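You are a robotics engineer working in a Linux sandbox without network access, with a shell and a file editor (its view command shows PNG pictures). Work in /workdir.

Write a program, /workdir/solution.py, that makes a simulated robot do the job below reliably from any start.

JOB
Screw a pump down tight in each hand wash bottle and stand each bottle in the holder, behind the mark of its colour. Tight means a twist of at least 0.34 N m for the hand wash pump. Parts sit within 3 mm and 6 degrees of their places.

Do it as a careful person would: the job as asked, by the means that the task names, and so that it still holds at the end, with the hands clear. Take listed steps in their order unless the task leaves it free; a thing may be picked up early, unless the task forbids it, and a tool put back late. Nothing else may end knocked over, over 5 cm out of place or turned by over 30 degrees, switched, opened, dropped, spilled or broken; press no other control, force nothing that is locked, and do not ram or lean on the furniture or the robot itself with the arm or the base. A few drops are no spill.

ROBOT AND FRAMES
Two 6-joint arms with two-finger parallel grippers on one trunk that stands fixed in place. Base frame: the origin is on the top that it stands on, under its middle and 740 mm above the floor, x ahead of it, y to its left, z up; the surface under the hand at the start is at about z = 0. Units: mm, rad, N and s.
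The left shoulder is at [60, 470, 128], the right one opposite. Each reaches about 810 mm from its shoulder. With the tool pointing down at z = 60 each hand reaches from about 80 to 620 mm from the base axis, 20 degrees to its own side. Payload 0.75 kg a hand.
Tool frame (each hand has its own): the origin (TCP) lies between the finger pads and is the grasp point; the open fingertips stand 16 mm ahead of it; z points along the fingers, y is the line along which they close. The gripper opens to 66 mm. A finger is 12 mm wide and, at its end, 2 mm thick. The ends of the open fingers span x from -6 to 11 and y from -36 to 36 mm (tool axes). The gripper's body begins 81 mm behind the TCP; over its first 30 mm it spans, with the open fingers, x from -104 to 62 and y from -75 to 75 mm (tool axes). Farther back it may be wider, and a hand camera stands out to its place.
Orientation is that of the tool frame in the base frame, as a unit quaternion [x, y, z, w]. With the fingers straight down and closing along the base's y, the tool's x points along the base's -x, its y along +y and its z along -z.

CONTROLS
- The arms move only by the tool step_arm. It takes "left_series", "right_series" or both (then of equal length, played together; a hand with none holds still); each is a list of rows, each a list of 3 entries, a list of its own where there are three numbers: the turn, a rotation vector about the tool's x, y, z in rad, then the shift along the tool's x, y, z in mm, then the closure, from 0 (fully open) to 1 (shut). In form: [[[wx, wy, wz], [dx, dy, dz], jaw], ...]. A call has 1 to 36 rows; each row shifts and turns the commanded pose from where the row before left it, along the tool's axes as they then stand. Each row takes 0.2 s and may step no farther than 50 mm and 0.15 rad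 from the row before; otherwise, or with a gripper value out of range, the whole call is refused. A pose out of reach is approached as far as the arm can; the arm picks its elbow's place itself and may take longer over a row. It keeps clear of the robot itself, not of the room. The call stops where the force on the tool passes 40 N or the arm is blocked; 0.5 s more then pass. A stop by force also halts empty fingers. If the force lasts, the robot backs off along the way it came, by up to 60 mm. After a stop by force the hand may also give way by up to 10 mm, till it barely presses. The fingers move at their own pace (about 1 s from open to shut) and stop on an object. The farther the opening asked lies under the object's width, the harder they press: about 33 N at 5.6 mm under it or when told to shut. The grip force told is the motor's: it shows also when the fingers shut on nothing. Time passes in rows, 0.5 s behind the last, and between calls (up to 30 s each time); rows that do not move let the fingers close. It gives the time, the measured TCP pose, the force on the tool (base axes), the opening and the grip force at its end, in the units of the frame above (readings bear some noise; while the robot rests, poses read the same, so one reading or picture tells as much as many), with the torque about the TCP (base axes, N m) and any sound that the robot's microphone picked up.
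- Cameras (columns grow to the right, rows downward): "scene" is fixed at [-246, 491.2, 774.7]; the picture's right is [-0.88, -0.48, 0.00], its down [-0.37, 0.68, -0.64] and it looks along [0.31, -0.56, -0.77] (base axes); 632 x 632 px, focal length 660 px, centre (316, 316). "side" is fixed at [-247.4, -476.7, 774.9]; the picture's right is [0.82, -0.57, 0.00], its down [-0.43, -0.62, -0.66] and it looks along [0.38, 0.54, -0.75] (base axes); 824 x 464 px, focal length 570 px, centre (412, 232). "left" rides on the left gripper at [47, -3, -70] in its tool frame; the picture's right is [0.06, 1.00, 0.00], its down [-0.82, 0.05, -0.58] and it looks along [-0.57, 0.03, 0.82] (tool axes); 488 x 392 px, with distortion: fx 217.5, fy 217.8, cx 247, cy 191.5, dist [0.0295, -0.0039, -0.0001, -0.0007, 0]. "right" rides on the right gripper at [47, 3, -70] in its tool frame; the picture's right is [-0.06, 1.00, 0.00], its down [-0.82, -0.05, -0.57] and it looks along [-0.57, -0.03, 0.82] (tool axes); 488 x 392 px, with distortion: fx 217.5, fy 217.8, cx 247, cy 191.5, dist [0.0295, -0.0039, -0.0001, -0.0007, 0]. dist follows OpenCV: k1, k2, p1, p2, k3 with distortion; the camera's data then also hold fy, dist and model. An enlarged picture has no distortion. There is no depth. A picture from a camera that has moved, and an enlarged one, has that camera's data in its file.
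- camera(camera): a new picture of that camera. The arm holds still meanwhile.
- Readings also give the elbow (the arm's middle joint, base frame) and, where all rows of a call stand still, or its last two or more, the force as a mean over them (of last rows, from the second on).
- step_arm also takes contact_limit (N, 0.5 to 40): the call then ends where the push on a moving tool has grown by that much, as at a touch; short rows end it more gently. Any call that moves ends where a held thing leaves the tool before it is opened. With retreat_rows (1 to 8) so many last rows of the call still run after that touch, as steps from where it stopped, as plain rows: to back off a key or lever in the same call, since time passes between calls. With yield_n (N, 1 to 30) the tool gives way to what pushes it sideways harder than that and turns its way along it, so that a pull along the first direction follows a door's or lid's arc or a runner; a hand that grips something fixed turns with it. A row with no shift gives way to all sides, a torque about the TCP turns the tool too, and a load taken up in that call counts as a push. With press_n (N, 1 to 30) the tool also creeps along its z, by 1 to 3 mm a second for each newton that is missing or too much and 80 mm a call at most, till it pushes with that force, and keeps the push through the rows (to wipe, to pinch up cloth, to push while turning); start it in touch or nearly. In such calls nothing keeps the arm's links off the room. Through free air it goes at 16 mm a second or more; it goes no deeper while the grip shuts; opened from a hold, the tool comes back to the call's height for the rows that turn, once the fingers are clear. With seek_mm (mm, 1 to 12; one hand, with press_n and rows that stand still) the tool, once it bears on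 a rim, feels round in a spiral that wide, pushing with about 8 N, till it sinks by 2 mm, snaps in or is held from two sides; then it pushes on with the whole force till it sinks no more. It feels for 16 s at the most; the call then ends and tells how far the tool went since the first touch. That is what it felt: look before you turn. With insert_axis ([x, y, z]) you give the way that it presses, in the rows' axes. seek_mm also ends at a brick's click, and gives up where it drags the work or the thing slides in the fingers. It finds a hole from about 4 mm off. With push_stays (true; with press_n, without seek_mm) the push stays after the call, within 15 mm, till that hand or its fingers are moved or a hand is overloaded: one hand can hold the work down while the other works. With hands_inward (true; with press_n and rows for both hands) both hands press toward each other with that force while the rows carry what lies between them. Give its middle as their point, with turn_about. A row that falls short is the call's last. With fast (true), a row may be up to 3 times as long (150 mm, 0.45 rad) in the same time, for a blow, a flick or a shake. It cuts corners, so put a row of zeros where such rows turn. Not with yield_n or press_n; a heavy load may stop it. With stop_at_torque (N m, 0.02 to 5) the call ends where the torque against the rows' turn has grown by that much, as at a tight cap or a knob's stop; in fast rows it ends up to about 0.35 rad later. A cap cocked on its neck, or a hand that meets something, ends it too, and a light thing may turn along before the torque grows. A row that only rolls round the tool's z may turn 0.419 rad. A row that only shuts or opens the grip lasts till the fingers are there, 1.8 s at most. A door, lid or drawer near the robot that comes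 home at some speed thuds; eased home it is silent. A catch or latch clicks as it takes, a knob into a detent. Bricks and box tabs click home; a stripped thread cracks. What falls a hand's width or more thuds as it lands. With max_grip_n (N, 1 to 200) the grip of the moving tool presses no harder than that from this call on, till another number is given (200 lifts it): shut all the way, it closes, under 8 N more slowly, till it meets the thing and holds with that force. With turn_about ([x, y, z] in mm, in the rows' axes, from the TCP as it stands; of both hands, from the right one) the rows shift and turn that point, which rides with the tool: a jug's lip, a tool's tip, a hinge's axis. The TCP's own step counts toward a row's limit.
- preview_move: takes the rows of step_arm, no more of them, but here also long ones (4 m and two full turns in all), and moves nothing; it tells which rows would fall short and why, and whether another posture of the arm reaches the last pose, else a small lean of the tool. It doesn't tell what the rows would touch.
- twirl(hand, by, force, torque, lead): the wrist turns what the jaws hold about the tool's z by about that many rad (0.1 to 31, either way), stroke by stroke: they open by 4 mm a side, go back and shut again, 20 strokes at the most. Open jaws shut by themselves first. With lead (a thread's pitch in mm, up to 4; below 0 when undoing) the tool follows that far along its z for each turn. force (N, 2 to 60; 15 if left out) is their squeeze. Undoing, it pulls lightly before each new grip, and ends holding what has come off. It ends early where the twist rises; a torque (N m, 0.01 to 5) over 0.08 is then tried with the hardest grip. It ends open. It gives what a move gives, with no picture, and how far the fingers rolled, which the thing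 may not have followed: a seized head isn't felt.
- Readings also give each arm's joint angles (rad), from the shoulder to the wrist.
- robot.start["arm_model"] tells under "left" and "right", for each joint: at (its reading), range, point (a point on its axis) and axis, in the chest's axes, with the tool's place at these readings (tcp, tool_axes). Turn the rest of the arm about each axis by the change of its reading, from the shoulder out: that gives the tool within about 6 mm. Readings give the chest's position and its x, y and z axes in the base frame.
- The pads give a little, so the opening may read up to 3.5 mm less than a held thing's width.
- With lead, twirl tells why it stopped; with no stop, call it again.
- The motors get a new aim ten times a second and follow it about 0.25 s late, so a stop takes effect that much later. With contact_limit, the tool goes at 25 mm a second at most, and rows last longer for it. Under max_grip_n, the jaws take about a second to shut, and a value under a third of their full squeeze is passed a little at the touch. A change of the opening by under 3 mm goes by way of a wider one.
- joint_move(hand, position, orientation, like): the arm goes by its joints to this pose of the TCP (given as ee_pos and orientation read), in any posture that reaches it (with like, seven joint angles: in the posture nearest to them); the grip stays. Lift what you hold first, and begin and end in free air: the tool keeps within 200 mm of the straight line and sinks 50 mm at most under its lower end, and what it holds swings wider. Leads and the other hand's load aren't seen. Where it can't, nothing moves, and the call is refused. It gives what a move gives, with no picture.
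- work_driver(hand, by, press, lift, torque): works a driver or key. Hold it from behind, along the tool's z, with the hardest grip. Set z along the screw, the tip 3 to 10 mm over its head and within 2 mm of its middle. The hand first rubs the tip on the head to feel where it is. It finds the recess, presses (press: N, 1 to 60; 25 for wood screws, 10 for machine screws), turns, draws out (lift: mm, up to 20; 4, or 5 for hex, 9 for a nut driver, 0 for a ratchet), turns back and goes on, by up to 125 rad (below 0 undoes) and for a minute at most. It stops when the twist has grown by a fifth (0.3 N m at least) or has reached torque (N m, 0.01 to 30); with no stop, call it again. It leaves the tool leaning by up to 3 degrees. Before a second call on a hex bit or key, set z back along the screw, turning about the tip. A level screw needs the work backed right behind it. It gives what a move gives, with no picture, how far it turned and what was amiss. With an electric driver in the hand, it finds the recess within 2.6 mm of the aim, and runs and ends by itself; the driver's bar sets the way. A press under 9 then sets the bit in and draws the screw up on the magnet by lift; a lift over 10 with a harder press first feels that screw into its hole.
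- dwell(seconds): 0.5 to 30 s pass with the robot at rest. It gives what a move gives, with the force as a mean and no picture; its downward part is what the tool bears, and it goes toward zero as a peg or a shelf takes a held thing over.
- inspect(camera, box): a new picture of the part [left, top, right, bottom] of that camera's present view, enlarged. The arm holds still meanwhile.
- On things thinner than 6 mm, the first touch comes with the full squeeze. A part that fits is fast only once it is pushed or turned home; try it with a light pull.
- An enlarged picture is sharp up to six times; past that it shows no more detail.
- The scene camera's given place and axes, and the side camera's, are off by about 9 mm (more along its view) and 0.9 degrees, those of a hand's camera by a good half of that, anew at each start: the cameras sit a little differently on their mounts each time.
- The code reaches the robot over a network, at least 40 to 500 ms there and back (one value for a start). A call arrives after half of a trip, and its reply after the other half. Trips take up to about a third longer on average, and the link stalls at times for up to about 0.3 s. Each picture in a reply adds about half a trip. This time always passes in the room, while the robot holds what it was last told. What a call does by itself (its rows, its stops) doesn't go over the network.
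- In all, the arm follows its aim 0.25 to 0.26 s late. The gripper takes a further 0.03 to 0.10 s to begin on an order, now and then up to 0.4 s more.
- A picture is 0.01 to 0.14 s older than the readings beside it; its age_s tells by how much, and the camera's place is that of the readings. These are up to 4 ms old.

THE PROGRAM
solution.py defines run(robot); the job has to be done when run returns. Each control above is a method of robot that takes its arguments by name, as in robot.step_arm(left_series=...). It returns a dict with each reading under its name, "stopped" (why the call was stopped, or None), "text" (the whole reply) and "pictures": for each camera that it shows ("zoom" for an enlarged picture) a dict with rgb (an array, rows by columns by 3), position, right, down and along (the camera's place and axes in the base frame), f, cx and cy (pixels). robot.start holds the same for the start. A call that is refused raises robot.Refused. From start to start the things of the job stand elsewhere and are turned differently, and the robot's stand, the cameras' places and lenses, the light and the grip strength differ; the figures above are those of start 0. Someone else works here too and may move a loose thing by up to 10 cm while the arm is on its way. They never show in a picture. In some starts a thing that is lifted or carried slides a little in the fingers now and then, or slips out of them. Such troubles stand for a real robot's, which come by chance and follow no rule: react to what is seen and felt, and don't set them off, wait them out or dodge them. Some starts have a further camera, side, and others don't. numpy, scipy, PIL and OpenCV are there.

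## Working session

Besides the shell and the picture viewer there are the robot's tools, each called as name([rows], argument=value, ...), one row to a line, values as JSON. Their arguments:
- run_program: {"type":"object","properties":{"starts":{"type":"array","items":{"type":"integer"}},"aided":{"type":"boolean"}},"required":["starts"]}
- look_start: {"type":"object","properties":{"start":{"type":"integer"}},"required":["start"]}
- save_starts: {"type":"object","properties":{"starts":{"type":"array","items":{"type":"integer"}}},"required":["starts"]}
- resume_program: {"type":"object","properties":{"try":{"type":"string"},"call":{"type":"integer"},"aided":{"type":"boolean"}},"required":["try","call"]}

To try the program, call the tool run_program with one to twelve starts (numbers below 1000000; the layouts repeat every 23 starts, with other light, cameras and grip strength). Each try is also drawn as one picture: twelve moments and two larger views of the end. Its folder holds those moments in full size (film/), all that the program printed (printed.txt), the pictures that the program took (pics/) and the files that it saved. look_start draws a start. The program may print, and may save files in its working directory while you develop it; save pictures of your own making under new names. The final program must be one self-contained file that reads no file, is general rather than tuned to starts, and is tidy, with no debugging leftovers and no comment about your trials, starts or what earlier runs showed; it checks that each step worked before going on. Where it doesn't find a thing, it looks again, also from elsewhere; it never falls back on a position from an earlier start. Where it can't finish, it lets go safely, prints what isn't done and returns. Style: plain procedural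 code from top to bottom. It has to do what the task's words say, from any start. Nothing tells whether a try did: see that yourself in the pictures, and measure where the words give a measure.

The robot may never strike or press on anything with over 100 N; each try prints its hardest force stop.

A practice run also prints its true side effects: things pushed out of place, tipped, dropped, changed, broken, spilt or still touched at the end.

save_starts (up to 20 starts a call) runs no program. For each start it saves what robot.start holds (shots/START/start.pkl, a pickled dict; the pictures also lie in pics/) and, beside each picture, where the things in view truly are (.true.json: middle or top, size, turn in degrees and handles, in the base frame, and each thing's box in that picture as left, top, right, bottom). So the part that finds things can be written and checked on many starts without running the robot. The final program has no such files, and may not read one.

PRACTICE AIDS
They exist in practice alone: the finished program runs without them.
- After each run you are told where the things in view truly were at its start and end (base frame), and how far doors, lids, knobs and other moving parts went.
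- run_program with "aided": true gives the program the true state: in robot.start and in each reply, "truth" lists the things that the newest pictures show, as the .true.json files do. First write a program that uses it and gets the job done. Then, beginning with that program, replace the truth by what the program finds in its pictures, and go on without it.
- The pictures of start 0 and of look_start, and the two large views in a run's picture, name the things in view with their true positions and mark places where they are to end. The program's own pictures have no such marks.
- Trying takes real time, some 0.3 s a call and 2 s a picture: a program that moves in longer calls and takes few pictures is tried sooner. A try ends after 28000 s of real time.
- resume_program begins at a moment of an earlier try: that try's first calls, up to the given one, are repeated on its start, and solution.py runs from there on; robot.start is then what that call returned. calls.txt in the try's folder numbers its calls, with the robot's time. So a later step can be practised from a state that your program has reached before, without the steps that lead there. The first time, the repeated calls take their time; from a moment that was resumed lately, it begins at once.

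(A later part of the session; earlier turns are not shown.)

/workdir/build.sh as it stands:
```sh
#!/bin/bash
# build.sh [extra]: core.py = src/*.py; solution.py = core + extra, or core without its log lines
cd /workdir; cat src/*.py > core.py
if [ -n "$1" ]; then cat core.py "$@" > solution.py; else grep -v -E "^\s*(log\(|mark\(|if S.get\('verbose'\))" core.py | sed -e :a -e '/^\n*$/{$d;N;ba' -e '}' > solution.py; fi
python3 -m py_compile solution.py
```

run_program(starts=[69000,69001,69002,69005,69007,69008,69010,69013,69014,69015,69016,69020])

```text
start 69000: the program ran to its end; ended at 896 s after 472 calls; force stops 0; side effects: none; picture: runs/045_start69000/film.png
truly, at the start (base frame, mm): bottle holder middle [193.0, -36.0, 14.0], turned -76.0 degrees; hand wash bottle middle [36.0, -140.0, 56.0], turned -24.0 degrees; hand wash bottle middle [130.0, 126.0, 56.0], turned -89.0 degrees; hand wash pump middle [80.0, 261.0, 11.0], turned -131.0 degrees; hand wash pump middle [124.0, -269.0, 11.0], turned -79.0 degrees; hand wash leaflet middle [433.0, -50.0, 133.0], turned -79.0 degrees
truly, at the end (base frame, mm): bottle holder middle [193.0, -36.0, 14.0], turned -76.0 degrees; hand wash bottle middle [185.0, 10.0, 64.0], turned -108.0 degrees; hand wash bottle middle [208.0, -82.0, 64.0], turned -50.0 degrees; hand wash pump middle [211.0, -95.0, 80.0], turned -76.0 degrees; hand wash pump middle [188.0, -3.0, 80.0], turned -76.0 degrees
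Both pumps are tight and both bottles stand in the holder.

start 69001: the program ran to its end; ended at 911 s after 440 calls; force stops 0; side effects: none; picture: runs/045_start69001/film.png
truly, at the start (base frame, mm): bottle holder middle [229.0, 90.0, 14.0], turned 94.0 degrees; hand wash bottle middle [184.0, -84.0, 56.0], turned -143.0 degrees; hand wash bottle middle [28.0, 134.0, 56.0], turned -76.0 degrees; hand wash pump middle [106.0, 286.0, 11.0], turned -76.0 degrees; hand wash pump middle [175.0, -297.0, 11.0], turned -93.0 degrees; hand wash leaflet middle [456.0, 79.0, 133.0], turned -98.0 degrees
truly, at the end (base frame, mm): bottle holder middle [229.0, 90.0, 14.0], turned 94.0 degrees; hand wash bottle middle [227.0, 44.0, 64.0], turned -89.0 degrees; hand wash bottle middle [218.0, 138.0, 64.0], turned 147.0 degrees; hand wash pump middle [217.0, 152.0, 80.0], turned 94.0 degrees; hand wash pump middle [226.0, 58.0, 80.0], turned 94.0 degrees
Both pumps are tight and both bottles stand in the holder.

start 69002: the program ran to its end; ended at 914 s after 527 calls; force stops 0; side effects: none; picture: runs/045_start69002/film.png
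truly, at the start (base frame, mm): bottle holder middle [183.0, 46.0, 14.0], turned -85.0 degrees; hand wash bottle middle [124.0, -102.0, 56.0], turned -83.0 degrees; hand wash bottle middle [3.0, 129.0, 56.0], turned -106.0 degrees; hand wash pump middle [170.0, 280.0, 11.0], turned -123.0 degrees; hand wash pump middle [122.0, -230.0, 11.0], turned -55.0 degrees; hand wash leaflet middle [425.0, -21.0, 133.0], turned -97.0 degrees
truly, at the end (base frame, mm): bottle holder middle [183.0, 46.0, 14.0], turned -85.0 degrees; hand wash bottle middle [185.0, 95.0, 64.0], turned -96.0 degrees; hand wash bottle middle [192.0, 0.0, 64.0], turned -44.0 degrees; hand wash pump middle [193.0, -13.0, 80.0], turned -85.0 degrees; hand wash pump middle [186.0, 82.0, 80.0], turned -84.0 degrees
Trouble: the blue bottle has slipped out of the hand
Trouble: the right arm was stopped on its way: stopped in row 10 (right hand): the held thing left the tool; the commanded pose is now the measured one
Both pumps are tight and both bottles stand in the holder.

start 69005: the program ran to its end; ended at 841 s after 481 calls; force stops 0; side effects: none; picture: runs/045_start69005/film.png
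truly, at the start (base frame, mm): bottle holder middle [180.0, -56.0, 14.0], turned 141.0 degrees; hand wash bottle middle [21.0, -135.0, 56.0], turned -62.0 degrees; hand wash bottle middle [25.0, 102.0, 56.0], turned -101.0 degrees; hand wash pump middle [105.0, 202.0, 11.0], turned -86.0 degrees; hand wash pump middle [125.0, -280.0, 11.0], turned -104.0 degrees; hand wash leaflet middle [445.0, -15.0, 133.0], turned -97.0 degrees
truly, at the end (base frame, mm): bottle holder middle [180.0, -56.0, 14.0], turned 141.0 degrees; hand wash bottle middle [213.0, -91.0, 64.0], turned 144.0 degrees; hand wash bottle middle [138.0, -31.0, 64.0], turned 153.0 degrees; hand wash pump middle [128.0, -23.0, 80.0], turned 140.0 degrees; hand wash pump middle [202.0, -82.0, 80.0], turned 140.0 degrees
Both pumps are tight and both bottles stand in the holder.

start 69007: the program ran to its end; ended at 792 s after 485 calls; force stops 0; side effects: none; picture: runs/045_start69007/film.png
truly, at the start (base frame, mm): bottle holder middle [220.0, 145.0, 14.0], turned -88.0 degrees; hand wash bottle middle [68.0, 93.0, 56.0], turned 51.0 degrees; hand wash bottle middle [65.0, 215.0, 56.0], turned 43.0 degrees; hand wash pump middle [206.0, 359.0, 11.0], turned -137.0 degrees; hand wash pump middle [193.0, -104.0, 11.0], turned -107.0 degrees; hand wash leaflet middle [450.0, 32.0, 133.0], turned -99.0 degrees
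truly, at the end (base frame, mm): bottle holder middle [220.0, 145.0, 14.0], turned -88.0 degrees; hand wash bottle middle [223.0, 194.0, 64.0], turned -39.0 degrees; hand wash bottle middle [226.0, 98.0, 64.0], turned 84.0 degrees; hand wash pump middle [227.0, 85.0, 80.0], turned -88.0 degrees; hand wash pump middle [223.0, 180.0, 80.0], turned -87.0 degrees
Both pumps are tight and both bottles stand in the holder.

start 69008: the program ran to its end; ended at 871 s after 503 calls; force stops 0; side effects: none; picture: runs/045_start69008/film.png
truly, at the start (base frame, mm): bottle holder middle [184.0, -58.0, 14.0], turned -87.0 degrees; hand wash bottle middle [65.0, -139.0, 56.0], turned -70.0 degrees; hand wash bottle middle [105.0, 128.0, 56.0], turned -34.0 degrees; hand wash pump middle [166.0, 248.0, 11.0], turned -105.0 degrees; hand wash pump middle [126.0, -275.0, 11.0], turned -90.0 degrees; hand wash leaflet middle [386.0, -48.0, 133.0], turned -100.0 degrees
truly, at the end (base frame, mm): bottle holder middle [184.0, -58.0, 14.0], turned -87.0 degrees; hand wash bottle middle [187.0, -13.0, 64.0], turned -94.0 degrees; hand wash bottle middle [190.0, -104.0, 64.0], turned 8.0 degrees; hand wash pump middle [191.0, -118.0, 80.0], turned -87.0 degrees; hand wash pump middle [188.0, -26.0, 80.0], turned -87.0 degrees
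Both pumps are tight and both bottles stand in the holder.

start 69010: the program ran to its end; ended at 965 s after 564 calls; force stops 0; side effects: none; picture: runs/045_start69010/film.png
truly, at the start (base frame, mm): bottle holder middle [185.0, 23.0, 14.0], turned -82.0 degrees; hand wash bottle middle [170.0, -152.0, 56.0], turned 174.0 degrees; hand wash bottle middle [15.0, 145.0, 56.0], turned -94.0 degrees; hand wash pump middle [130.0, 207.0, 11.0], turned -89.0 degrees; hand wash pump middle [144.0, -302.0, 11.0], turned -48.0 degrees; hand wash leaflet middle [381.0, 108.0, 133.0], turned -87.0 degrees
truly, at the end (base frame, mm): bottle holder middle [185.0, 23.0, 14.0], turned -82.0 degrees; hand wash bottle middle [182.0, 71.0, 64.0], turned 64.0 degrees; hand wash bottle middle [196.0, -21.0, 64.0], turned -28.0 degrees; hand wash pump middle [198.0, -35.0, 80.0], turned -82.0 degrees; hand wash pump middle [184.0, 57.0, 80.0], turned -82.0 degrees; hand wash leaflet middle [381.0, 108.0, 133.0], turned -87.0 degrees
Both pumps are tight and both bottles stand in the holder.

start 69013: the program ran to its end; ended at 898 s after 483 calls; force stops 0; side effects: none; picture: runs/045_start69013/film.png
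truly, at the start (base frame, mm): bottle holder middle [201.0, 65.0, 14.0], turned -79.0 degrees; hand wash bottle middle [68.0, -103.0, 56.0], turned -157.0 degrees; hand wash bottle middle [156.0, 265.0, 56.0], turned -109.0 degrees; hand wash pump middle [277.0, 407.0, 11.0], turned -95.0 degrees; hand wash pump middle [131.0, -209.0, 11.0], turned -104.0 degrees; hand wash leaflet middle [464.0, 132.0, 133.0], turned -91.0 degrees
truly, at the end (base frame, mm): bottle holder middle [201.0, 65.0, 14.0], turned -79.0 degrees; hand wash bottle middle [200.0, 112.0, 64.0], turned 111.0 degrees; hand wash bottle middle [218.0, 21.0, 64.0], turned -73.0 degrees; hand wash pump middle [221.0, 7.0, 80.0], turned -79.0 degrees; hand wash pump middle [202.0, 99.0, 80.0], turned -79.0 degrees; hand wash leaflet middle [464.0, 132.0, 133.0], turned -91.0 degrees
Both pumps are tight and both bottles stand in the holder.

start 69014: the program ran to its end; ended at 806 s after 477 calls; force stops 0; side effects: none; picture: runs/045_start69014/film.png
truly, at the start (base frame, mm): bottle holder middle [227.0, 40.0, 14.0], turned -92.0 degrees; hand wash bottle middle [112.0, -96.0, 56.0], turned 3.0 degrees; hand wash bottle middle [58.0, 102.0, 56.0], turned 126.0 degrees; hand wash pump middle [213.0, 306.0, 11.0], turned -130.0 degrees; hand wash pump middle [100.0, -186.0, 11.0], turned -90.0 degrees; hand wash leaflet middle [420.0, -36.0, 133.0], turned -93.0 degrees
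truly, at the end (base frame, mm): bottle holder middle [227.0, 40.0, 14.0], turned -92.0 degrees; hand wash bottle middle [235.0, 88.0, 64.0], turned -116.0 degrees; hand wash bottle middle [231.0, -5.0, 64.0], turned 154.0 degrees; hand wash pump middle [231.0, -19.0, 80.0], turned -91.0 degrees; hand wash pump middle [235.0, 74.0, 80.0], turned -92.0 degrees
Both pumps are tight and both bottles stand in the holder.

start 69015: the program ran to its end; ended at 802 s after 459 calls; force stops 0; side effects: none; picture: runs/045_start69015/film.png
truly, at the start (base frame, mm): bottle holder middle [193.0, 66.0, 14.0], turned -97.0 degrees; hand wash bottle middle [3.0, -124.0, 56.0], turned 160.0 degrees; hand wash bottle middle [20.0, 197.0, 56.0], turned 89.0 degrees; hand wash pump middle [84.0, 313.0, 11.0], turned -68.0 degrees; hand wash pump middle [164.0, -140.0, 11.0], turned -43.0 degrees
truly, at the end (base frame, mm): bottle holder middle [193.0, 66.0, 14.0], turned -97.0 degrees; hand wash bottle middle [204.0, 113.0, 64.0], turned 50.0 degrees; hand wash bottle middle [194.0, 17.0, 64.0], turned 112.0 degrees; hand wash pump middle [192.0, 4.0, 80.0], turned -98.0 degrees; hand wash pump middle [202.0, 100.0, 80.0], turned -98.0 degrees
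Both pumps are tight and both bottles stand in the holder.

start 69016: the program ran to its end; ended at 1050 s after 614 calls; force stops 0; side effects: none; picture: runs/045_start69016/film.png
truly, at the start (base frame, mm): bottle holder middle [238.0, 42.0, 14.0], turned -96.0 degrees; hand wash bottle middle [135.0, -112.0, 56.0], turned -87.0 degrees; hand wash bottle middle [68.0, 179.0, 56.0], turned 95.0 degrees; hand wash pump middle [162.0, 285.0, 11.0], turned -71.0 degrees; hand wash pump middle [284.0, -237.0, 11.0], turned -68.0 degrees; hand wash leaflet middle [435.0, 90.0, 133.0], turned -96.0 degrees
truly, at the end (base frame, mm): bottle holder middle [238.0, 42.0, 14.0], turned -96.0 degrees; hand wash bottle middle [248.0, 88.0, 64.0], turned 152.0 degrees; hand wash bottle middle [239.0, -4.0, 64.0], turned 122.0 degrees; hand wash pump middle [238.0, -18.0, 80.0], turned -96.0 degrees; hand wash pump middle [247.0, 75.0, 80.0], turned -96.0 degrees; hand wash leaflet middle [435.0, 90.0, 133.0], turned -96.0 degrees
Trouble: the first pump does not go into the purple bottle
Both pumps are tight and both bottles stand in the holder.

start 69020: the program ran to its end; ended at 779 s after 472 calls; force stops 0; side effects: none; picture: runs/045_start69020/film.png
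truly, at the start (base frame, mm): bottle holder middle [217.0, 68.0, 14.0], turned -68.0 degrees; hand wash bottle middle [88.0, -99.0, 56.0], turned -125.0 degrees; hand wash bottle middle [5.0, 150.0, 56.0], turned -74.0 degrees; hand wash pump middle [183.0, 340.0, 11.0], turned -125.0 degrees; hand wash pump middle [269.0, -245.0, 11.0], turned -99.0 degrees; hand wash leaflet middle [446.0, 87.0, 133.0], turned -84.0 degrees
truly, at the end (base frame, mm): bottle holder middle [217.0, 68.0, 14.0], turned -68.0 degrees; hand wash bottle middle [205.0, 114.0, 64.0], turned -125.0 degrees; hand wash bottle middle [243.0, 27.0, 64.0], turned -14.0 degrees; hand wash pump middle [248.0, 14.0, 80.0], turned -68.0 degrees; hand wash pump middle [211.0, 101.0, 80.0], turned -67.0 degrees
Both pumps are tight and both bottles stand in the holder.
```

```bash
cd /workdir; cp solution.py final_2.py; ls runs/045_start69020 runs/045_start69020/film | head -50; cat > off.py <<'E'
import numpy as np
D={
69004:((145,80,-80),(143,128),(159,32)),69006:((163,-66,-101),(176,-21),(159,-112)),69011:((205,-86,105),(212,-135),(188,-42)),
69018:((157,11,-89),(162,58),(164,-37)),69009:((148,-38,-65),(134,5),(174,-76)),69017:((213,28,-81),(212,76),(224,-17)),
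69019:((194,17,-97),(207,64),(194,-31)),69003:((206,40,-84),(205,87),(216,-5)),69012:((224,82,-107),(244,127),(215,37)),
46020:((217,68,-68),(203,113),(239,25)),46021:((210,17,-83),(208,66),(224,-30)),46022:((186,62,-103),(202,109),(181,15)),
69000:((193,-36,-76),(185,10),(208,-82)),69001:((229,90,94),(227,44),(218,138)),69002:((183,46,-85),(185,95),(192,0)),
69005:((180,-56,141),(213,-91),(138,-31)),69007:((220,145,-88),(223,194),(226,98)),69008:((184,-58,-87),(187,-13),(190,-104)),
69010:((185,23,-82),(182,71),(196,-21)),69013:((201,65,-79),(200,112),(218,21)),69014:((227,40,-92),(235,88),(231,-5)),
69015:((193,66,-97),(204,113),(194,17)),69016:((238,42,-96),(248,88),(239,-4)),69020:((217,68,-68),(205,114),(243,27))}
A=[]
for s,((x,y,a),*bs) in D.items():
    a=np.radians(a); R=np.array([[np.cos(a),-np.sin(a)],[np.sin(a),np.cos(a)]])
    o=[]
    for b in bs:
        l=R.T@(np.array(b)-[x,y]); d=l-[np.sign(l[0])*47.5,5.85]; o.append('%5.1f %5.1f |%.1f|'%(*d,np.hypot(*d))); A.append([np.sign(l[0]),*d])
    print(s,'   '.join(o))
A=np.array(A)
for k in(-1,1): print(k,A[A[:,0]==k,1:].mean(0).round(2),A[A[:,0]==k,1:].std(0).round(2))
E
python3 off.py
```

```text
runs/045_start69020:
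calls.txt
film
film.png
pics
printed.txt
solution.py

runs/045_start69020/film:
00_0s.png
01_50s.png
02_90s.png
03_123s.png
04_171s.png
05_219s.png
06_297s.png
07_408s.png
08_542s.png
09_636s.png
10_707s.png
11_779s.png
69004  -0.1   0.5 |0.5|     2.2  -0.4 |2.2|
69006   0.8  -1.7 |1.9|    -1.6  -1.0 |1.9|
69011  -1.6   0.1 |1.6|    -0.6  -0.8 |1.0|
69018   0.6  -0.0 |0.6|     0.6   0.3 |0.7|
69009   2.6  -0.4 |2.6|    -2.1   1.7 |2.7|
69017  -0.1   0.7 |0.7|    -1.3  -2.0 |2.4|
69019  -0.7   1.3 |1.5|     0.1  -0.0 |0.1|
69003   0.7  -1.9 |2.0|    -1.7  -0.6 |1.8|
69012  -1.4   0.1 |1.4|    -1.8  -1.3 |2.2|
46020   0.5  -2.0 |2.0|     0.6  -1.6 |1.7|
46021  -1.4  -1.9 |2.3|     0.9   2.3 |2.5|
46022  -1.9  -0.8 |2.1|    -0.6  -0.1 |0.6|
69000   0.9  -2.5 |2.7|     0.8  -2.4 |2.5|
69001   1.8  -0.6 |1.9|     1.2   1.8 |2.1|
69002  -1.1   0.4 |1.2|    -0.9  -0.9 |1.3|
69005  -0.2   0.6 |0.6|     0.9   1.2 |1.4|
69007  -1.4  -1.1 |1.8|    -0.3  -1.5 |1.5|
69008   2.7  -0.5 |2.8|    -1.2  -2.3 |2.6|
69010  -0.5  -2.1 |2.2|    -2.4  -1.1 |2.6|
69013   1.2   2.1 |2.4|    -1.1   2.4 |2.7|
69014  -0.7   0.5 |0.9|    -2.7  -0.3 |2.7|
69015  -0.5  -0.7 |0.8|     1.0   1.1 |1.5|
69016   0.7  -0.7 |1.0|    -1.9  -0.0 |1.9|
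69020   0.4   0.3 |0.4|     0.3   2.9 |2.9|
-1 [ 0.05 -0.43] [1.24 1.15]
1 [-0.49 -0.11] [1.29 1.5 ]
```

View /workdir/runs/045_start69016/film.png

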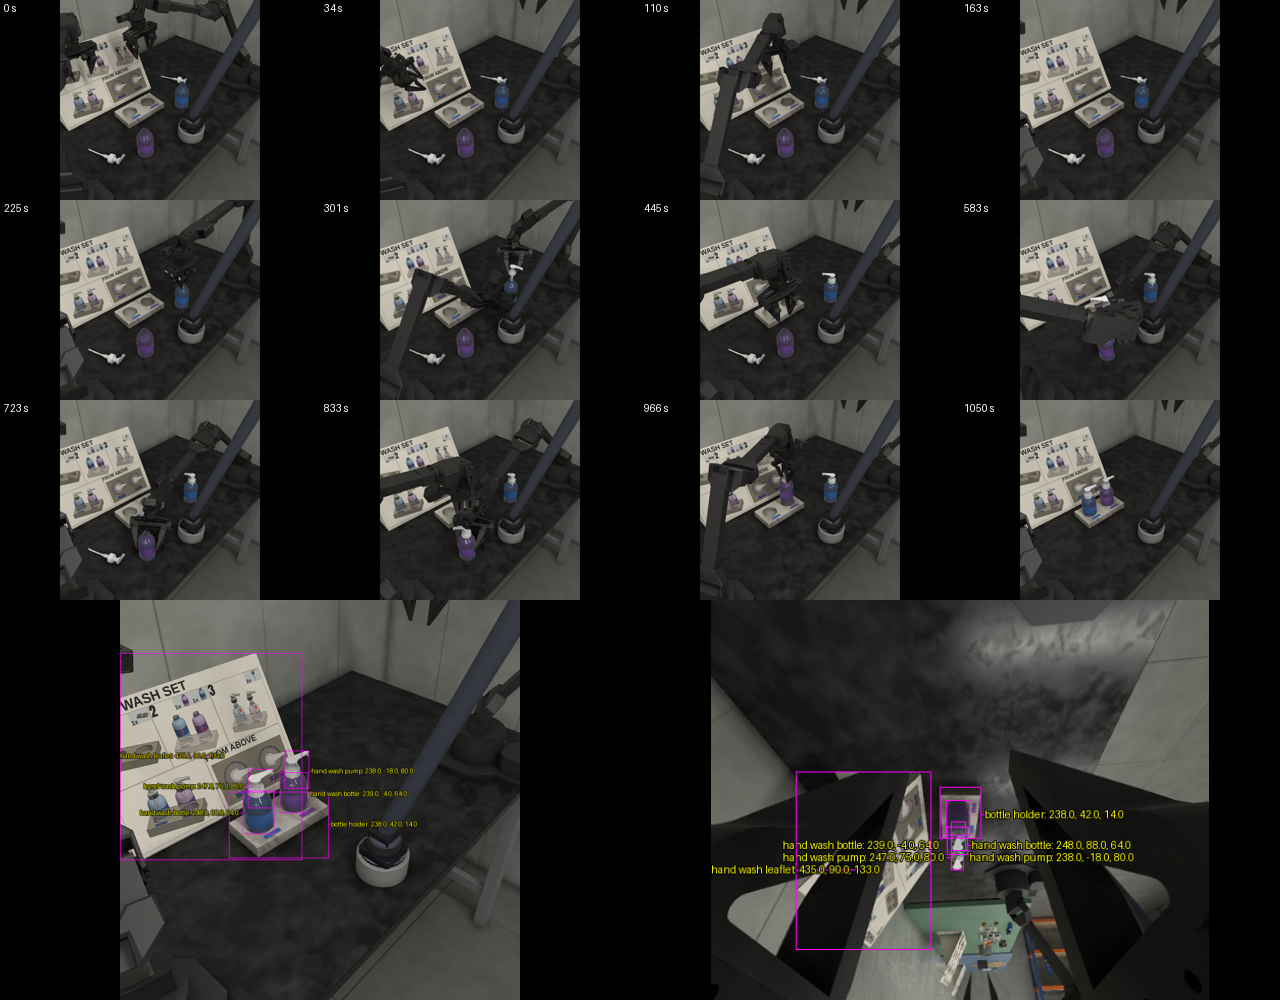

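```bash
cd /workdir; cat mont.py; awk '{print}' runs/045_start69016/calls.txt | sed -n 235,345p | cut -c1-110; ls runs/045_start69016/pics | wc -l; du -sh runs; df -h . | tail -1
```

```text
import cv2,numpy as np,glob,os,sys
run,a,b=sys.argv[1],int(sys.argv[2]),int(sys.argv[3])
fs=[f for f in sorted(glob.glob(f'runs/{run}/pics/*.png')) if a<=int(os.path.basename(f).split('_')[0])<=b]
ims=[]
for f in fs:
    im=cv2.imread(f); s=min(400/im.shape[1],340/im.shape[0]); im=cv2.resize(im,None,fx=s,fy=s,interpolation=cv2.INTER_AREA)
    o=np.zeros((340,400,3),np.uint8); o[:im.shape[0],:im.shape[1]]=im[:340,:400]; cv2.putText(o,os.path.basename(f),(3,14),0,.5,(0,255,255)); ims.append(o)
while len(ims)%4: ims.append(ims[0]*0)
cv2.imwrite('v/m.png',np.vstack([np.hstack(ims[i:i+4]) for i in range(0,len(ims),4)]))
235 437.8 s step_arm
236 438.6 s step_arm
237 444.2 s step_arm
238 444.3 s camera
239 444.5 s camera
240 444.6 s camera
241 444.8 s camera
242 445.0 s inspect
243 447.0 s step_arm
244 448.0 s step_arm
245 448.1 s inspect
246 450.5 s step_arm
247 451.7 s step_arm
248 452.5 s step_arm
249 454.5 s step_arm
250 454.6 s inspect
251 456.5 s step_arm
252 456.6 s inspect
253 458.9 s step_arm
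254 460.5 s step_arm
255 461.5 s step_arm
256 462.3 s step_arm
257 465.1 s step_arm
258 465.2 s inspect
259 470.9 s step_arm
260 471.9 s step_arm
261 472.6 s step_arm
262 477.1 s step_arm
263 477.2 s camera
264 477.4 s camera
265 479.9 s step_arm
266 480.9 s step_arm
267 481.9 s step_arm
268 482.2 s inspect
269 484.3 s step_arm
270 485.3 s step_arm
271 485.3 s inspect
272 487.8 s step_arm
273 488.8 s step_arm
274 490.3 s step_arm
275 491.1 s step_arm
276 492.5 s step_arm
277 497.9 s step_arm
278 498.0 s camera
279 498.2 s camera
280 498.6 s camera
281 502.3 s step_arm
282 502.4 s inspect
283 504.6 s step_arm
284 505.6 s step_arm
285 505.7 s inspect
286 508.2 s step_arm
287 509.2 s step_arm
288 510.2 s step_arm
289 511.2 s step_arm
290 512.2 s step_arm
291 513.2 s step_arm
292 514.0 s step_arm
293 516.7 s step_arm
294 516.8 s inspect
295 525.6 s step_arm
296 528.8 s step_arm
297 529.8 s step_arm
298 530.0 s inspect
299 530.8 s inspect
300 532.5 s step_arm
301 534.7 s step_arm
302 534.8 s inspect
303 538.7 s step_arm
304 538.8 s inspect
305 542.8 s step_arm
306 543.8 s step_arm
307 544.8 s step_arm
308 545.8 s step_arm
309 546.8 s step_arm
310 548.8 s step_arm
311 548.9 s inspect
312 553.7 s step_arm
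313 553.8 s inspect
314 558.6 s step_arm
315 558.7 s inspect
316 563.5 s step_arm
317 563.6 s inspect
318 568.6 s step_arm
319 568.6 s inspect
320 573.5 s step_arm
321 573.6 s inspect
322 580.1 s step_arm
323 580.2 s inspect
324 582.5 s step_arm
325 582.6 s inspect
326 583.5 s inspect
327 585.4 s step_arm
328 586.4 s step_arm
329 588.6 s step_arm
330 588.7 s inspect
331 592.9 s step_arm
332 593.0 s inspect
333 596.8 s step_arm
334 597.8 s step_arm
335 598.8 s step_arm
336 599.8 s step_arm
337 600.8 s step_arm
338 602.8 s step_arm
339 603.1 s inspect
340 608.0 s step_arm
341 608.1 s inspect
342 613.1 s step_arm
343 613.2 s inspect
344 617.9 s step_arm
345 618.0 s inspect
342
7.0G	runs
/dev/vda        252G  8.7G   73G  11% /
```

```bash
cd /workdir; ls runs/045_start69016/pics | grep png | tr '\n' ' ' | cut -c1-3000; grep -n -E "camera|inspect" runs/045_start69016/calls.txt | awk '{n++; if ($1+0>=290 && $1+0<=400) print n, $0}' | tr '\n' ';' | cut -c1-2500
```

```text
000_left.png 000_right.png 000_scene.png 000_side.png 007_scene.png 010_left.png 013_left.png 016_left.png 018_left.png 024_left.png 028_right.png 031_right.png 033_right.png 037_right.png 042_right.png 046_left.png 049_left.png 053_left.png 055_left.png 058_left.png 062_right.png 065_right.png 068_right.png 072_right.png 076_right.png 079_left.png 080_right.png 081_scene.png 082_left.png 083_right.png 084_scene.png 085_side.png 090_left.png 091_right.png 092_scene.png 094_zoom.png 096_zoom.png 102_zoom.png 104_zoom.png 111_zoom.png 117_left.png 118_zoom.png 120_zoom.png 128_zoom.png 130_zoom.png 137_zoom.png 140_right.png 141_scene.png 142_side.png 144_zoom.png 146_zoom.png 156_right.png 157_scene.png 158_side.png 160_zoom.png 162_zoom.png 170_zoom.png 172_zoom.png 173_zoom.png 176_zoom.png 179_zoom.png 186_zoom.png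 194_zoom.png 221_zoom.png 243_zoom.png 262_zoom.png 273_left.png 274_right.png 275_scene.png 276_side.png 277_zoom.png 280_zoom.png 285_zoom.png 287_zoom.png 293_zoom.png 299_left.png 300_scene.png 304_zoom.png 307_zoom.png 314_left.png 315_scene.png 316_side.png 318_zoom.png 321_zoom.png 330_zoom.png 335_zoom.png 336_zoom.png 339_zoom.png 341_zoom.png 348_zoom.png 351_zoom.png 353_zoom.png 355_zoom.png 357_zoom.png 359_zoom.png 361_zoom.png 363_zoom.png 364_zoom.png 369_zoom.png 371_zoom.png 378_zoom.png 380_zoom.png 382_zoom.png 385_zoom.png 387_zoom.png 389_zoom.png 391_zoom.png 393_zoom.png 394_zoom.png 397_zoom.png 399_zoom.png 407_zoom.png 409_zoom.png 411_zoom.png 413_zoom.png 415_zoom.png 417_zoom.png 420_zoom.png 431_zoom.png 441_left.png 442_right.png 444_left.png 445_zoom.png 448_left.png 449_right.png 451_left.png 452_scene.png 455_zoom.png 458_zoom.png 465_left.png 466_side.png 468_zoom.png 472_zoom.png 481_zoom.png 485_zoom.png 486_zoom.png 491_zoom.png 493_zoom.png 500_zoom.png 508_zoom.png 535_zoom.png 558_zoom.png 575_zoom.png 586_left.png 587_right.png 588_scene.png 589_zoom.png 592_zoom.png 599_zoom.png 602_zoom.png 603_left.png 604_right.png 605_scene.png 606_zoom.png 613_zoom.png 619_zoom.png 625_left.png 626_side.png 627_zoom.png 629_zoom.png 635_zoom.png 640_zoom.png 641_right.png 642_scene.png 643_zoom.png 650_zoom.png 656_zoom.png 659_left.png 660_right.png 661_left.png 662_right.png 
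81 294:294 516.8 s inspect;82 298:298 530.0 s inspect;83 299:299 530.8 s inspect;84 302:302 534.8 s inspect;85 304:304 538.8 s inspect;86 311:311 548.9 s inspect;87 313:313 553.8 s inspect;88 315:315 558.7 s inspect;89 317:317 563.6 s inspect;90 319:319 568.6 s inspect;91 321:321 573.6 s inspect;92 323:323 580.2 s inspect;93 325:325 582.6 s inspect;94 326:326 583.5 s inspect;95 330:330 588.7 s inspect;96 332:332 593.0 s inspect;97 339:339 603.1 s inspect;98 341:341 608.1 s inspect;99 343:343 613.2 s inspect;100 345:345 618.0 s inspect;101 347:347 622.8 s inspect;102 349:349 627.8 s inspect;103 351:351 634.4 s inspect;104 353:353 636.8 s inspect;105 354:354 637.6 s inspect;106 357:357 641.9 s inspect;107 359:359 646.1 s inspect;108 366:366 656.3 s inspect;109 368:368 661.1 s inspect;110 370:370 665.9 s inspect;111 372:372 670.8 s inspect;112 374:374 675.9 s inspect;113 376:376 680.8 s inspect;114 378:378 687.4 s inspect;115 389:389 710.4 s inspect;116 398:398 731.4 s camera;117 399:399 731.6 s camera;
```

```bash
cd /workdir; python3 mont.py 045_start69016 330 363
```

```text
(no output)
```

View /workdir/v/m.png

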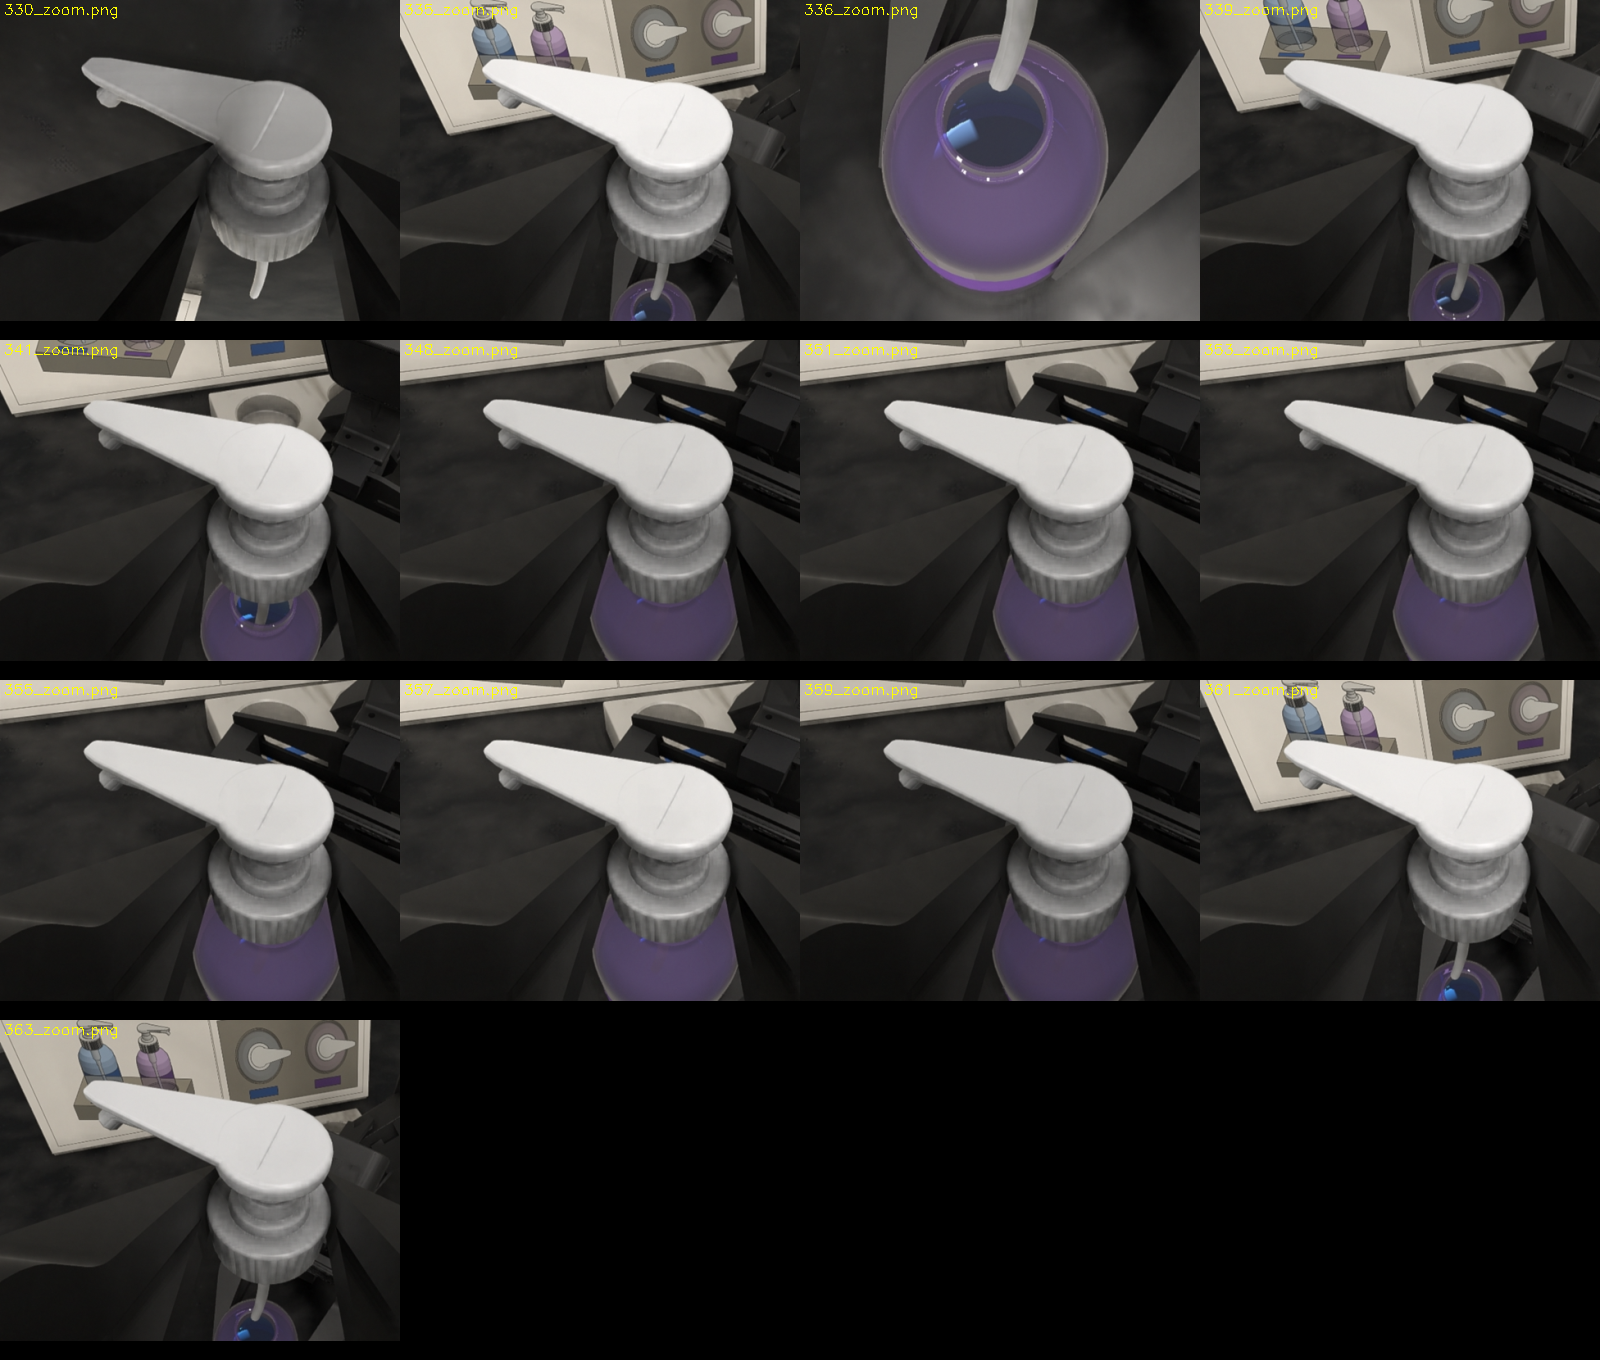

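```bash
cd /workdir; ./build.sh x_dev.py
```

```text
(no output)
```

run_program(starts=[69016,69021,69022,92000,92001,92002,92003,92004,92005,92006,92007,92008])

```text
start 69016: the program ran to its end; ended at 782 s after 464 calls; force stops 0; side effects: none; picture: runs/046_start69016/film.png
truly, at the start (base frame, mm): bottle holder middle [238.0, 42.0, 14.0], turned -96.0 degrees; hand wash bottle middle [135.0, -112.0, 56.0], turned -87.0 degrees; hand wash bottle middle [68.0, 179.0, 56.0], turned 95.0 degrees; hand wash pump middle [162.0, 285.0, 11.0], turned -71.0 degrees; hand wash pump middle [284.0, -237.0, 11.0], turned -68.0 degrees; hand wash leaflet middle [435.0, 90.0, 133.0], turned -96.0 degrees
truly, at the end (base frame, mm): bottle holder middle [238.0, 42.0, 14.0], turned -96.0 degrees; hand wash bottle middle [247.0, 90.0, 64.0], turned 157.0 degrees; hand wash bottle middle [237.0, -4.0, 64.0], turned 128.0 degrees; hand wash pump middle [236.0, -18.0, 80.0], turned -95.0 degrees; hand wash pump middle [246.0, 77.0, 80.0], turned -96.0 degrees; hand wash leaflet middle [435.0, 90.0, 133.0], turned -96.0 degrees
Both pumps are tight and both bottles stand in the holder.

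start 69021: the program ran to its end; ended at 854 s after 499 calls; force stops 0; side effects: none; picture: runs/046_start69021/film.png
truly, at the start (base frame, mm): bottle holder middle [210.0, 17.0, 14.0], turned -83.0 degrees; hand wash bottle middle [0.0, -160.0, 56.0], turned -166.0 degrees; hand wash bottle middle [18.0, 130.0, 56.0], turned -125.0 degrees; hand wash pump middle [170.0, 252.0, 11.0], turned -83.0 degrees; hand wash pump middle [216.0, -162.0, 11.0], turned -98.0 degrees; hand wash leaflet middle [421.0, -45.0, 133.0], turned -90.0 degrees
truly, at the end (base frame, mm): bottle holder middle [210.0, 17.0, 14.0], turned -83.0 degrees; hand wash bottle middle [208.0, 64.0, 64.0], turned 174.0 degrees; hand wash bottle middle [224.0, -28.0, 64.0], turned -81.0 degrees; hand wash pump middle [226.0, -42.0, 80.0], turned -83.0 degrees; hand wash pump middle [210.0, 51.0, 80.0], turned -83.0 degrees
Both pumps are tight and both bottles stand in the holder.

start 69022: the program ran to its end; ended at 780 s after 458 calls; force stops 0; side effects: none; picture: runs/046_start69022/film.png
truly, at the start (base frame, mm): bottle holder middle [186.0, 62.0, 14.0], turned -103.0 degrees; hand wash bottle middle [118.0, -137.0, 56.0], turned -173.0 degrees; hand wash bottle middle [23.0, 217.0, 56.0], turned 85.0 degrees; hand wash pump middle [176.0, 313.0, 11.0], turned -131.0 degrees; hand wash pump middle [175.0, -237.0, 11.0], turned -88.0 degrees
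truly, at the end (base frame, mm): bottle holder middle [186.0, 62.0, 14.0], turned -103.0 degrees; hand wash bottle middle [202.0, 108.0, 64.0], turned 91.0 degrees; hand wash bottle middle [181.0, 16.0, 64.0], turned 109.0 degrees; hand wash pump middle [178.0, 3.0, 80.0], turned -104.0 degrees; hand wash pump middle [199.0, 95.0, 80.0], turned -103.0 degrees
Both pumps are tight and both bottles stand in the holder.

start 92000: the program ran to its end; ended at 850 s after 484 calls; force stops 0; side effects: none; picture: runs/046_start92000/film.png
truly, at the start (base frame, mm): bottle holder middle [193.0, -36.0, 14.0], turned -76.0 degrees; hand wash bottle middle [36.0, -140.0, 56.0], turned -24.0 degrees; hand wash bottle middle [130.0, 126.0, 56.0], turned -89.0 degrees; hand wash pump middle [80.0, 261.0, 11.0], turned -131.0 degrees; hand wash pump middle [124.0, -269.0, 11.0], turned -79.0 degrees; hand wash leaflet middle [433.0, -50.0, 133.0], turned -79.0 degrees
truly, at the end (base frame, mm): bottle holder middle [193.0, -36.0, 14.0], turned -76.0 degrees; hand wash bottle middle [185.0, 11.0, 64.0], turned -110.0 degrees; hand wash bottle middle [209.0, -80.0, 64.0], turned -61.0 degrees; hand wash pump middle [213.0, -93.0, 80.0], turned -76.0 degrees; hand wash pump middle [188.0, -2.0, 80.0], turned -75.0 degrees
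Both pumps are tight and both bottles stand in the holder.

start 92001: the program ran to its end; ended at 822 s after 457 calls; force stops 0; side effects: none; picture: runs/046_start92001/film.png
truly, at the start (base frame, mm): bottle holder middle [229.0, 90.0, 14.0], turned 94.0 degrees; hand wash bottle middle [184.0, -84.0, 56.0], turned -143.0 degrees; hand wash bottle middle [28.0, 134.0, 56.0], turned -76.0 degrees; hand wash pump middle [106.0, 286.0, 11.0], turned -76.0 degrees; hand wash pump middle [175.0, -297.0, 11.0], turned -93.0 degrees; hand wash leaflet middle [456.0, 79.0, 133.0], turned -98.0 degrees
truly, at the end (base frame, mm): bottle holder middle [229.0, 90.0, 14.0], turned 94.0 degrees; hand wash bottle middle [225.0, 41.0, 64.0], turned 32.0 degrees; hand wash bottle middle [218.0, 139.0, 64.0], turned 146.0 degrees; hand wash pump middle [217.0, 153.0, 80.0], turned 93.0 degrees; hand wash pump middle [224.0, 54.0, 80.0], turned 93.0 degrees
Both pumps are tight and both bottles stand in the holder.

start 92002: the program ran to its end; ended at 798 s after 460 calls; force stops 0; side effects: none; picture: runs/046_start92002/film.png
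truly, at the start (base frame, mm): bottle holder middle [183.0, 46.0, 14.0], turned -85.0 degrees; hand wash bottle middle [124.0, -102.0, 56.0], turned -83.0 degrees; hand wash bottle middle [3.0, 129.0, 56.0], turned -106.0 degrees; hand wash pump middle [171.0, 280.0, 11.0], turned -124.0 degrees; hand wash pump middle [122.0, -230.0, 11.0], turned -55.0 degrees; hand wash leaflet middle [425.0, -21.0, 133.0], turned -97.0 degrees
truly, at the end (base frame, mm): bottle holder middle [183.0, 46.0, 14.0], turned -85.0 degrees; hand wash bottle middle [184.0, 95.0, 64.0], turned -106.0 degrees; hand wash bottle middle [192.0, 0.0, 64.0], turned -62.0 degrees; hand wash pump middle [193.0, -14.0, 80.0], turned -85.0 degrees; hand wash pump middle [186.0, 81.0, 80.0], turned -85.0 degrees
Both pumps are tight and both bottles stand in the holder.

start 92003: the program ran to its end; ended at 855 s after 493 calls; force stops 0; side effects: none; picture: runs/046_start92003/film.png
truly, at the start (base frame, mm): bottle holder middle [206.0, 40.0, 14.0], turned -84.0 degrees; hand wash bottle middle [193.0, -127.0, 56.0], turned -25.0 degrees; hand wash bottle middle [-3.0, 130.0, 56.0], turned -90.0 degrees; hand wash pump middle [204.0, 215.0, 11.0], turned -80.0 degrees; hand wash pump middle [175.0, -272.0, 11.0], turned -62.0 degrees; hand wash leaflet middle [421.0, -9.0, 133.0], turned -88.0 degrees
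truly, at the end (base frame, mm): bottle holder middle [206.0, 40.0, 14.0], turned -84.0 degrees; hand wash bottle middle [205.0, 89.0, 64.0], turned -121.0 degrees; hand wash bottle middle [217.0, -5.0, 64.0], turned -47.0 degrees; hand wash pump middle [218.0, -18.0, 80.0], turned -84.0 degrees; hand wash pump middle [207.0, 76.0, 80.0], turned -84.0 degrees
Both pumps are tight and both bottles stand in the holder.

start 92004: the program ran to its end; ended at 762 s after 434 calls; force stops 0; side effects: none; picture: runs/046_start92004/film.png
truly, at the start (base frame, mm): bottle holder middle [145.0, 80.0, 14.0], turned -81.0 degrees; hand wash bottle middle [143.0, -130.0, 56.0], turned 62.0 degrees; hand wash bottle middle [178.0, 231.0, 56.0], turned -79.0 degrees; hand wash pump middle [28.0, 319.0, 11.0], turned -116.0 degrees; hand wash pump middle [219.0, -245.0, 11.0], turned -78.0 degrees; hand wash leaflet middle [455.0, 113.0, 133.0], turned -82.0 degrees
truly, at the end (base frame, mm): bottle holder middle [145.0, 80.0, 14.0], turned -81.0 degrees; hand wash bottle middle [144.0, 129.0, 64.0], turned 59.0 degrees; hand wash bottle middle [159.0, 33.0, 64.0], turned 30.0 degrees; hand wash pump middle [162.0, 20.0, 80.0], turned -80.0 degrees; hand wash pump middle [146.0, 116.0, 80.0], turned -81.0 degrees; hand wash leaflet middle [455.0, 113.0, 133.0], turned -82.0 degrees
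Both pumps are tight and both bottles stand in the holder.

start 92005: the program ran to its end; ended at 822 s after 489 calls; force stops 0; side effects: none; picture: runs/046_start92005/film.png
truly, at the start (base frame, mm): bottle holder middle [180.0, -56.0, 14.0], turned 141.0 degrees; hand wash bottle middle [21.0, -135.0, 56.0], turned -62.0 degrees; hand wash bottle middle [25.0, 102.0, 56.0], turned -101.0 degrees; hand wash pump middle [105.0, 202.0, 11.0], turned -86.0 degrees; hand wash pump middle [125.0, -280.0, 11.0], turned -104.0 degrees; hand wash leaflet middle [445.0, -15.0, 133.0], turned -97.0 degrees
truly, at the end (base frame, mm): bottle holder middle [180.0, -56.0, 14.0], turned 141.0 degrees; hand wash bottle middle [211.0, -92.0, 64.0], turned 163.0 degrees; hand wash bottle middle [141.0, -29.0, 64.0], turned 172.0 degrees; hand wash pump middle [130.0, -20.0, 80.0], turned 141.0 degrees; hand wash pump middle [201.0, -83.0, 80.0], turned 140.0 degrees
Both pumps are tight and both bottles stand in the holder.

start 92006: the program ran to its end; ended at 870 s after 462 calls; force stops 0; side effects: none; picture: runs/046_start92006/film.png
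truly, at the start (base frame, mm): bottle holder middle [163.0, -66.0, 14.0], turned -101.0 degrees; hand wash bottle middle [20.0, -141.0, 56.0], turned -68.0 degrees; hand wash bottle middle [188.0, 123.0, 56.0], turned -122.0 degrees; hand wash pump middle [46.0, 133.0, 11.0], turned -140.0 degrees; hand wash pump middle [130.0, -347.0, 11.0], turned -106.0 degrees; hand wash leaflet middle [422.0, 36.0, 133.0], turned -82.0 degrees
truly, at the end (base frame, mm): bottle holder middle [163.0, -66.0, 14.0], turned -101.0 degrees; hand wash bottle middle [177.0, -19.0, 64.0], turned -104.0 degrees; hand wash bottle middle [160.0, -114.0, 64.0], turned -108.0 degrees; hand wash pump middle [157.0, -128.0, 80.0], turned -102.0 degrees; hand wash pump middle [175.0, -32.0, 80.0], turned -101.0 degrees
Both pumps are tight and both bottles stand in the holder.

start 92007: the program ran to its end; ended at 961 s after 460 calls; force stops 0; side effects: none; picture: runs/046_start92007/film.png
truly, at the start (base frame, mm): bottle holder middle [220.0, 145.0, 14.0], turned -88.0 degrees; hand wash bottle middle [68.0, 93.0, 56.0], turned 51.0 degrees; hand wash bottle middle [65.0, 215.0, 56.0], turned 43.0 degrees; hand wash pump middle [206.0, 359.0, 11.0], turned -137.0 degrees; hand wash pump middle [193.0, -104.0, 11.0], turned -107.0 degrees; hand wash leaflet middle [450.0, 32.0, 133.0], turned -99.0 degrees
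truly, at the end (base frame, mm): bottle holder middle [220.0, 145.0, 14.0], turned -88.0 degrees; hand wash bottle middle [224.0, 191.0, 64.0], turned -28.0 degrees; hand wash bottle middle [230.0, 96.0, 64.0], turned 99.0 degrees; hand wash pump middle [230.0, 82.0, 80.0], turned -88.0 degrees; hand wash pump middle [225.0, 177.0, 80.0], turned -88.0 degrees
Both pumps are tight and both bottles stand in the holder.

start 92008: the program ran to its end; ended at 907 s after 490 calls; force stops 0; side effects: none; picture: runs/046_start92008/film.png
truly, at the start (base frame, mm): bottle holder middle [184.0, -58.0, 14.0], turned -87.0 degrees; hand wash bottle middle [65.0, -139.0, 56.0], turned -70.0 degrees; hand wash bottle middle [105.0, 128.0, 56.0], turned -34.0 degrees; hand wash pump middle [166.0, 248.0, 11.0], turned -105.0 degrees; hand wash pump middle [126.0, -275.0, 11.0], turned -90.0 degrees; hand wash leaflet middle [386.0, -48.0, 133.0], turned -100.0 degrees
truly, at the end (base frame, mm): bottle holder middle [184.0, -58.0, 14.0], turned -87.0 degrees; hand wash bottle middle [187.0, -11.0, 64.0], turned -76.0 degrees; hand wash bottle middle [191.0, -104.0, 64.0], turned -5.0 degrees; hand wash pump middle [191.0, -118.0, 80.0], turned -87.0 degrees; hand wash pump middle [187.0, -24.0, 80.0], turned -88.0 degrees
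Both pumps are tight and both bottles stand in the holder.
```

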